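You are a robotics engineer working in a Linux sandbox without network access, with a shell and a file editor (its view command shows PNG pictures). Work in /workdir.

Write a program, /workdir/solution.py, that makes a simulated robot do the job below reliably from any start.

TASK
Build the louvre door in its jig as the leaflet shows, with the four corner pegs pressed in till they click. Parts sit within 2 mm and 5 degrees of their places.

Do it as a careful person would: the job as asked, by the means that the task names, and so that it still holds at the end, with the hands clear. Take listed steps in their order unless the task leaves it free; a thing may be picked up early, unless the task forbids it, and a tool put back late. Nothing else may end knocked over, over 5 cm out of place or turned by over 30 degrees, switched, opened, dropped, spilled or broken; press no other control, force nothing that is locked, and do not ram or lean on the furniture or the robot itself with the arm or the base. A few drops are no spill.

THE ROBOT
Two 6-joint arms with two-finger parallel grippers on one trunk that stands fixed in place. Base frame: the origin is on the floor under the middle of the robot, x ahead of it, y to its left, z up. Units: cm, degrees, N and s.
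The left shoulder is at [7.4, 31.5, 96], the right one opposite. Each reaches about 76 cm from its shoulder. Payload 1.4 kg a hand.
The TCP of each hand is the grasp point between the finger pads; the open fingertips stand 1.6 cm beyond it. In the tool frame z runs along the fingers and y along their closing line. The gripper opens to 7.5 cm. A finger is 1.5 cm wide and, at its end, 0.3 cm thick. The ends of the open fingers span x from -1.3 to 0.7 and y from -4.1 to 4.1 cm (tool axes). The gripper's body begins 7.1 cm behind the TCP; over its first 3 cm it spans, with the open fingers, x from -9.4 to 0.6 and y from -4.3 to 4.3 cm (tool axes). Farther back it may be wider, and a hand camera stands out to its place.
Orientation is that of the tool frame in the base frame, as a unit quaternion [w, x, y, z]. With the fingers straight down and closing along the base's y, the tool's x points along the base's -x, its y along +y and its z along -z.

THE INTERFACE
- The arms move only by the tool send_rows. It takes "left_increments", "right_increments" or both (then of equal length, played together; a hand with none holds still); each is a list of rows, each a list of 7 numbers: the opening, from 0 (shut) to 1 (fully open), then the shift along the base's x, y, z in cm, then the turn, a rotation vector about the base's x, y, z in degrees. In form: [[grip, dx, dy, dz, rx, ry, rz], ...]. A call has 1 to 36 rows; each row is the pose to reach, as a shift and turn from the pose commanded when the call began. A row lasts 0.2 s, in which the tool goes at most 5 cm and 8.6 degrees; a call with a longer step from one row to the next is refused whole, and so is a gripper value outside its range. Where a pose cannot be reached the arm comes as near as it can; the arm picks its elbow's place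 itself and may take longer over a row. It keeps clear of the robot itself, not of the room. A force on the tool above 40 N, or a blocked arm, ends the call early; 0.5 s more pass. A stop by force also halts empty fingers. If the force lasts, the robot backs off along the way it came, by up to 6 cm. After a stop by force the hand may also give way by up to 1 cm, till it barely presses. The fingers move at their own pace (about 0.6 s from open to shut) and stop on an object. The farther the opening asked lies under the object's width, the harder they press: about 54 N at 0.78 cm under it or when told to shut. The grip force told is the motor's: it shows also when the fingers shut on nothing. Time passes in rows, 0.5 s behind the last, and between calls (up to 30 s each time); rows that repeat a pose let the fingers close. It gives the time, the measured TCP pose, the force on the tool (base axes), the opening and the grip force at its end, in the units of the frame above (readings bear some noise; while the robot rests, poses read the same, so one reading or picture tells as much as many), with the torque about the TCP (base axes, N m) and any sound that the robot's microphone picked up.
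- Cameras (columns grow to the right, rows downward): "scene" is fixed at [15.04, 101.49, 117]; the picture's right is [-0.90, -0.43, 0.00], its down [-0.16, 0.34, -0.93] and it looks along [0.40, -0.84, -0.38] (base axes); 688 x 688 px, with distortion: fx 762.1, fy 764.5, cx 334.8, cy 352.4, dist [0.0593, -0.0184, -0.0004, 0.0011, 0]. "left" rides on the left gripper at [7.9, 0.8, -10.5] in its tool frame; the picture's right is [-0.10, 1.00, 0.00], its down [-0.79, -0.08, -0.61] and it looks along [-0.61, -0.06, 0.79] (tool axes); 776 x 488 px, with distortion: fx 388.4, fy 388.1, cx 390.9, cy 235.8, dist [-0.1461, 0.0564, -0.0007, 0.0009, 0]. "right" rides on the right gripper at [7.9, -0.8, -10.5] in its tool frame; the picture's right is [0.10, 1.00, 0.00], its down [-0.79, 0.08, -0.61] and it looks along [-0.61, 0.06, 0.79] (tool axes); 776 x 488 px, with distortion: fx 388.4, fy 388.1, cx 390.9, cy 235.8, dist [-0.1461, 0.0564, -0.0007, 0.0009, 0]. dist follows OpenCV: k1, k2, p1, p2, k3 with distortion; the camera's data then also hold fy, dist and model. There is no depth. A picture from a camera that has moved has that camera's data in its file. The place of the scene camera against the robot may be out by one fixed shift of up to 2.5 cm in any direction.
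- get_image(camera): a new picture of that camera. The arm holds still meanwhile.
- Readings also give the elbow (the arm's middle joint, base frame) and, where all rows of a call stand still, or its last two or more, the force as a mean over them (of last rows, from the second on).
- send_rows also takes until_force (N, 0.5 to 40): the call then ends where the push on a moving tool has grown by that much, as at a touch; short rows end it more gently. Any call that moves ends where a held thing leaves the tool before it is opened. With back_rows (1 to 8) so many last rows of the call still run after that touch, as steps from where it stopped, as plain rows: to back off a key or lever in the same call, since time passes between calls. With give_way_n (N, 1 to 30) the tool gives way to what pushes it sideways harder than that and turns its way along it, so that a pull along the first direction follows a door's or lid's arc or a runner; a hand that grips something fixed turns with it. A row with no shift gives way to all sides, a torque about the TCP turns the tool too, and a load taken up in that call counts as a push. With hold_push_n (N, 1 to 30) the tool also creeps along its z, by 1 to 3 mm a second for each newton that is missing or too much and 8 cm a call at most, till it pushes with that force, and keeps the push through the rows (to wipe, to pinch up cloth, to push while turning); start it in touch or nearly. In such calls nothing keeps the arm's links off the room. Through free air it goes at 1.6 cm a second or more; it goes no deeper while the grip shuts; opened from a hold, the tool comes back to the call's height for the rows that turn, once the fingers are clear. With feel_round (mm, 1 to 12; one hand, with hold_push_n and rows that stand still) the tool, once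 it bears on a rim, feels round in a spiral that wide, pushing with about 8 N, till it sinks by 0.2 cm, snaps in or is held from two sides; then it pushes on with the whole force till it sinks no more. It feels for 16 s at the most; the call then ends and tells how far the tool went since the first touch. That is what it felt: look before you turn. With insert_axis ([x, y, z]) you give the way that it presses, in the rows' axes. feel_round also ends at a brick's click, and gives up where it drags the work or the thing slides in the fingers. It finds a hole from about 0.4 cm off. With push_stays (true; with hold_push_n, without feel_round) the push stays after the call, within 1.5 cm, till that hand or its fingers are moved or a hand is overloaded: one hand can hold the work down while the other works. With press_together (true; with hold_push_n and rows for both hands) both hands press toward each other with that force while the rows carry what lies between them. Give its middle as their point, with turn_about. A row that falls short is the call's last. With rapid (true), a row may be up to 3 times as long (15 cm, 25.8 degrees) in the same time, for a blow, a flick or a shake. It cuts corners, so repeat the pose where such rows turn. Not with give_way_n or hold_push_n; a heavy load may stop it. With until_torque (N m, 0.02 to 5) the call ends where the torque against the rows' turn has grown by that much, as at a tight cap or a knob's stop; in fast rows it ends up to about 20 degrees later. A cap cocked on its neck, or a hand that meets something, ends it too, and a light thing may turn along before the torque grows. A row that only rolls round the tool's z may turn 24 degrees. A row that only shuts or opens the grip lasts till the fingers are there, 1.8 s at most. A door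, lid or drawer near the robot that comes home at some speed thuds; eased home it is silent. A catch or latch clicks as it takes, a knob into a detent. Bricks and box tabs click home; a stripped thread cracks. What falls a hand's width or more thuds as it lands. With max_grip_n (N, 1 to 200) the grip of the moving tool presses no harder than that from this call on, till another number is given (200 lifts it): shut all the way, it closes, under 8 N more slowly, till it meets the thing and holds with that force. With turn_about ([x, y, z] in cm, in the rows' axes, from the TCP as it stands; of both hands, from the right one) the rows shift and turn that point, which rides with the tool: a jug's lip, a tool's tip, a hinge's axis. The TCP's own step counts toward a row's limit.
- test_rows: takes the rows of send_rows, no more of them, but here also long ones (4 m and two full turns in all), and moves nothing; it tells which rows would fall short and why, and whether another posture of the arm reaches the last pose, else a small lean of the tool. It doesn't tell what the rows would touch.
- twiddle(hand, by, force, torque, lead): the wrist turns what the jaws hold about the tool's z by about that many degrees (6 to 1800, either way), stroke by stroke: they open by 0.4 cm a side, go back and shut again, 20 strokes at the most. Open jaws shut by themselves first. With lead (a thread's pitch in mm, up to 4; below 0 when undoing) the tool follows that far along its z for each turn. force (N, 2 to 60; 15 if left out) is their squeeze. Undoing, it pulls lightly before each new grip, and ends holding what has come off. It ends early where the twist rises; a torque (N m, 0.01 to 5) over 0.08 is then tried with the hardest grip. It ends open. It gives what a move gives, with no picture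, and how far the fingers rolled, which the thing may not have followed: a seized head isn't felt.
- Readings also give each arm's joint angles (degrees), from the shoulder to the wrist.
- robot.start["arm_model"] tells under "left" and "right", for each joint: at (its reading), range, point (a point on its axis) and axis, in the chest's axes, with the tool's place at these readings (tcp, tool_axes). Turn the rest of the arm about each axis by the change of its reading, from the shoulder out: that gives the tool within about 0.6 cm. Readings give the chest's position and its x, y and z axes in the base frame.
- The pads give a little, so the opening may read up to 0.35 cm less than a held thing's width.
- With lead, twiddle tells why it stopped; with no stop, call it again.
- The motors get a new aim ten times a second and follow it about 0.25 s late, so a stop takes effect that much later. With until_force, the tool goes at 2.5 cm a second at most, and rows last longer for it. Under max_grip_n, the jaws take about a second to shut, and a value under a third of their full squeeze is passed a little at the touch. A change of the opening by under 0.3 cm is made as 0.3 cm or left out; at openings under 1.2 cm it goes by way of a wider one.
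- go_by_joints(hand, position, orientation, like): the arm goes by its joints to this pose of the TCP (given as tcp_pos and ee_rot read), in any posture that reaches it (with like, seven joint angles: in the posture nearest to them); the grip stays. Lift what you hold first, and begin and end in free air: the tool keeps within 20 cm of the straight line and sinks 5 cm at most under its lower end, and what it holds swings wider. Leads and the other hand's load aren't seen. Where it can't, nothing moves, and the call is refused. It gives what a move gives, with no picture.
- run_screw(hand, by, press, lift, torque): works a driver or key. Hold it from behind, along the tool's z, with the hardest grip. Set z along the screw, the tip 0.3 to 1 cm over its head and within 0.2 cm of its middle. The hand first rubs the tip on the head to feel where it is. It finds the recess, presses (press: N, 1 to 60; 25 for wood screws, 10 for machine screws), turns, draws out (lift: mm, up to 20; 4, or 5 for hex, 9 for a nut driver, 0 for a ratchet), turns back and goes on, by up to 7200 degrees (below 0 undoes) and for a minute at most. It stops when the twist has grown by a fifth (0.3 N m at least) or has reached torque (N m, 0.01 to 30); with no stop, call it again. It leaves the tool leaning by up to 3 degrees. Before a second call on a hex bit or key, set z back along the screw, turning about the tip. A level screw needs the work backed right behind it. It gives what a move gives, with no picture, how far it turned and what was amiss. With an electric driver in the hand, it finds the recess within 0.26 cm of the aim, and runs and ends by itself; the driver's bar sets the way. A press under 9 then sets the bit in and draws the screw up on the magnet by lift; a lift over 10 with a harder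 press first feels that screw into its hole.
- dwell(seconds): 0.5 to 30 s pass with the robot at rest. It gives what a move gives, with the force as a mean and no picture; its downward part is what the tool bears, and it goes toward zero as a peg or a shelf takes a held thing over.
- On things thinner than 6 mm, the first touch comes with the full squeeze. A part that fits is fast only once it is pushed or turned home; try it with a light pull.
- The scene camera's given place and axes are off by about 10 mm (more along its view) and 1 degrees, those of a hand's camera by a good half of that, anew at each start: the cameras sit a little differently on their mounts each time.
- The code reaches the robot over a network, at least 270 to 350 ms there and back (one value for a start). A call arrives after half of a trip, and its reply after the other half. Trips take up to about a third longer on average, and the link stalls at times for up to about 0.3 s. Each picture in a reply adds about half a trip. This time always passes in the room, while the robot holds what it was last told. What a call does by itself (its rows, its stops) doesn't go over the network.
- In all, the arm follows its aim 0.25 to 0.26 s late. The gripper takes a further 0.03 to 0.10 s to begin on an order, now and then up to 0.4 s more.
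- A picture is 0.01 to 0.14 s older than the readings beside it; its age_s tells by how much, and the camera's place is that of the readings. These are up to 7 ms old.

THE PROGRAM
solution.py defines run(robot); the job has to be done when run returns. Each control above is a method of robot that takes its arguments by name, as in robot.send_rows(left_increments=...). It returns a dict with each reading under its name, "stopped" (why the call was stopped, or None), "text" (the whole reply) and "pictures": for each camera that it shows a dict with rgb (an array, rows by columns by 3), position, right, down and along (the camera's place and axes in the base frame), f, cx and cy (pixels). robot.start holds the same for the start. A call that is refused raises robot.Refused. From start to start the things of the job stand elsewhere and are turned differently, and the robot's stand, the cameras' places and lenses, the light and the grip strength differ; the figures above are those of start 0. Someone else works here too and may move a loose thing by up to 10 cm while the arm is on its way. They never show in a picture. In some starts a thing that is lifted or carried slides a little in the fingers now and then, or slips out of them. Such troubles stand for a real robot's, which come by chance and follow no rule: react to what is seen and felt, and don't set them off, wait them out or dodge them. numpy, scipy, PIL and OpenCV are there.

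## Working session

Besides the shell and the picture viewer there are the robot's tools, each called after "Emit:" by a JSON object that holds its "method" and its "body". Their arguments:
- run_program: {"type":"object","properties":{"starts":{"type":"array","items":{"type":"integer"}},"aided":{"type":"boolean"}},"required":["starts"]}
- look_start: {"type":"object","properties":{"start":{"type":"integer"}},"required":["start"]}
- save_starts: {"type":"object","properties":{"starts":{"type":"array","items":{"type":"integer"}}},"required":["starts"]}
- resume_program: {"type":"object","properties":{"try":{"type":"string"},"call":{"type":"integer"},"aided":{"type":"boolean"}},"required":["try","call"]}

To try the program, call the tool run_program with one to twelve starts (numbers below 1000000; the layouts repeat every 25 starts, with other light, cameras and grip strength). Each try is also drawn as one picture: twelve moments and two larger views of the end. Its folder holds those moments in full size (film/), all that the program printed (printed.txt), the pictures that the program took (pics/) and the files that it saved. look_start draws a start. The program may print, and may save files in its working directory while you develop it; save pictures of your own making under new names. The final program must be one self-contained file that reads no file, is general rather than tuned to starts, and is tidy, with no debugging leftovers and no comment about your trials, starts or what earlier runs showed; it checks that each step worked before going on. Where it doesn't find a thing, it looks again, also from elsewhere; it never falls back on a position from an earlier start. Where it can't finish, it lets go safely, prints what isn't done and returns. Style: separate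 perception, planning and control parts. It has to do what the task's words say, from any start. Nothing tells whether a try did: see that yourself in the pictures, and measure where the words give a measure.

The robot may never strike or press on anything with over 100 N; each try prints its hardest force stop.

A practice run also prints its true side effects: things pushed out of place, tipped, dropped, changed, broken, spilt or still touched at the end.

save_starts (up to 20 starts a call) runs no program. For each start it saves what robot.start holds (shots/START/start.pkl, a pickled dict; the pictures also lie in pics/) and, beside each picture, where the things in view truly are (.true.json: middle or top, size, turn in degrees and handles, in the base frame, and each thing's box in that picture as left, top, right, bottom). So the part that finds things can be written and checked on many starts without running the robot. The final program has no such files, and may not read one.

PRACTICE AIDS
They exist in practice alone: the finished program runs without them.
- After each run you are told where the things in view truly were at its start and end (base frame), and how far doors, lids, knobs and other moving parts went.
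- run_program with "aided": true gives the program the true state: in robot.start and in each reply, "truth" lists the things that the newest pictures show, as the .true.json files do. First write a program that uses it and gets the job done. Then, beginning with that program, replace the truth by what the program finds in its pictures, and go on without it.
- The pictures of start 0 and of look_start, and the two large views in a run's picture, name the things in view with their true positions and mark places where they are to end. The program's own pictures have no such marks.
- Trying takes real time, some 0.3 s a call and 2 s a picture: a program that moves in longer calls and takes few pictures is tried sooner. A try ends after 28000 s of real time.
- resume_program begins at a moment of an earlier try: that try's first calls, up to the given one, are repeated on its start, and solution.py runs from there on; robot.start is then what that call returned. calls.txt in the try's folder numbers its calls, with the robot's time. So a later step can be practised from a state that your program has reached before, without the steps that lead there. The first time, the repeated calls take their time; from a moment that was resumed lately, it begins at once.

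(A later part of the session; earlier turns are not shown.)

Emit:
{"method": "resume_program", "body": {"try": "051_start163", "call": 842, "aided": true}}

```text
start 163: the program ran to its end; ended at 2966 s after 211 calls; force stops 0; side effects: none; picture: runs/055_start163/film.png
truly, at the start (base frame, cm): louvre jig middle [52.5, 4.0, 75.8], turned -90.0 degrees; left slotted stile middle [52.5, -15.5, 76.3], turned -90.0 degrees; lapped rail middle [52.5, -28.5, 76.3], turned 0.0 degrees; cover strip middle [53.3, 49.9, 76.0], turned -89.0 degrees; right slotted stile middle [52.5, -21.9, 76.3], turned -90.0 degrees; lapped rail middle [52.5, -34.9, 76.3], turned 0.0 degrees; cover strip middle [53.4, 44.1, 76.0], turned -89.0 degrees; louvre slat middle [39.6, 32.0, 76.4], turned -89.0 degrees; louvre slat middle [42.7, 32.0, 76.4], turned -89.0 degrees; louvre slat middle [45.8, 32.1, 76.4], turned -89.0 degrees; louvre slat middle [48.9, 32.1, 76.4], turned -89.0 degrees; louvre slat middle [52.0, 32.2, 76.4], turned -89.0 degrees; louvre slat middle [55.1, 32.2, 76.4], turned -89.0 degrees; louvre slat middle [58.2, 32.3, 76.4], turned -89.0 degrees; louvre slat middle [61.3, 32.3, 76.4], turned -89.0 degrees; louvre slat middle [64.4, 32.4, 76.4], turned -89.0 degrees
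truly, at the end (base frame, cm): louvre jig middle [43.5, -1.6, 75.7], turned -94.0 degrees; lapped rail middle [56.1, -2.6, 78.0], turned 86.0 degrees; cover strip middle [48.2, 33.1, 74.9], turned -69.0 degrees; right slotted stile middle [42.7, -11.3, 77.9], turned -94.0 degrees; cover strip middle [52.0, 44.1, 74.9], turned -88.0 degrees; corner peg middle [55.4, -12.3, 78.5], turned -72.0 degrees; right louvre parts board middle [52.3, -30.3, 74.9], turned -93.0 degrees; left louvre parts board middle [46.1, 12.6, 79.7], turned -103.0 degrees
```

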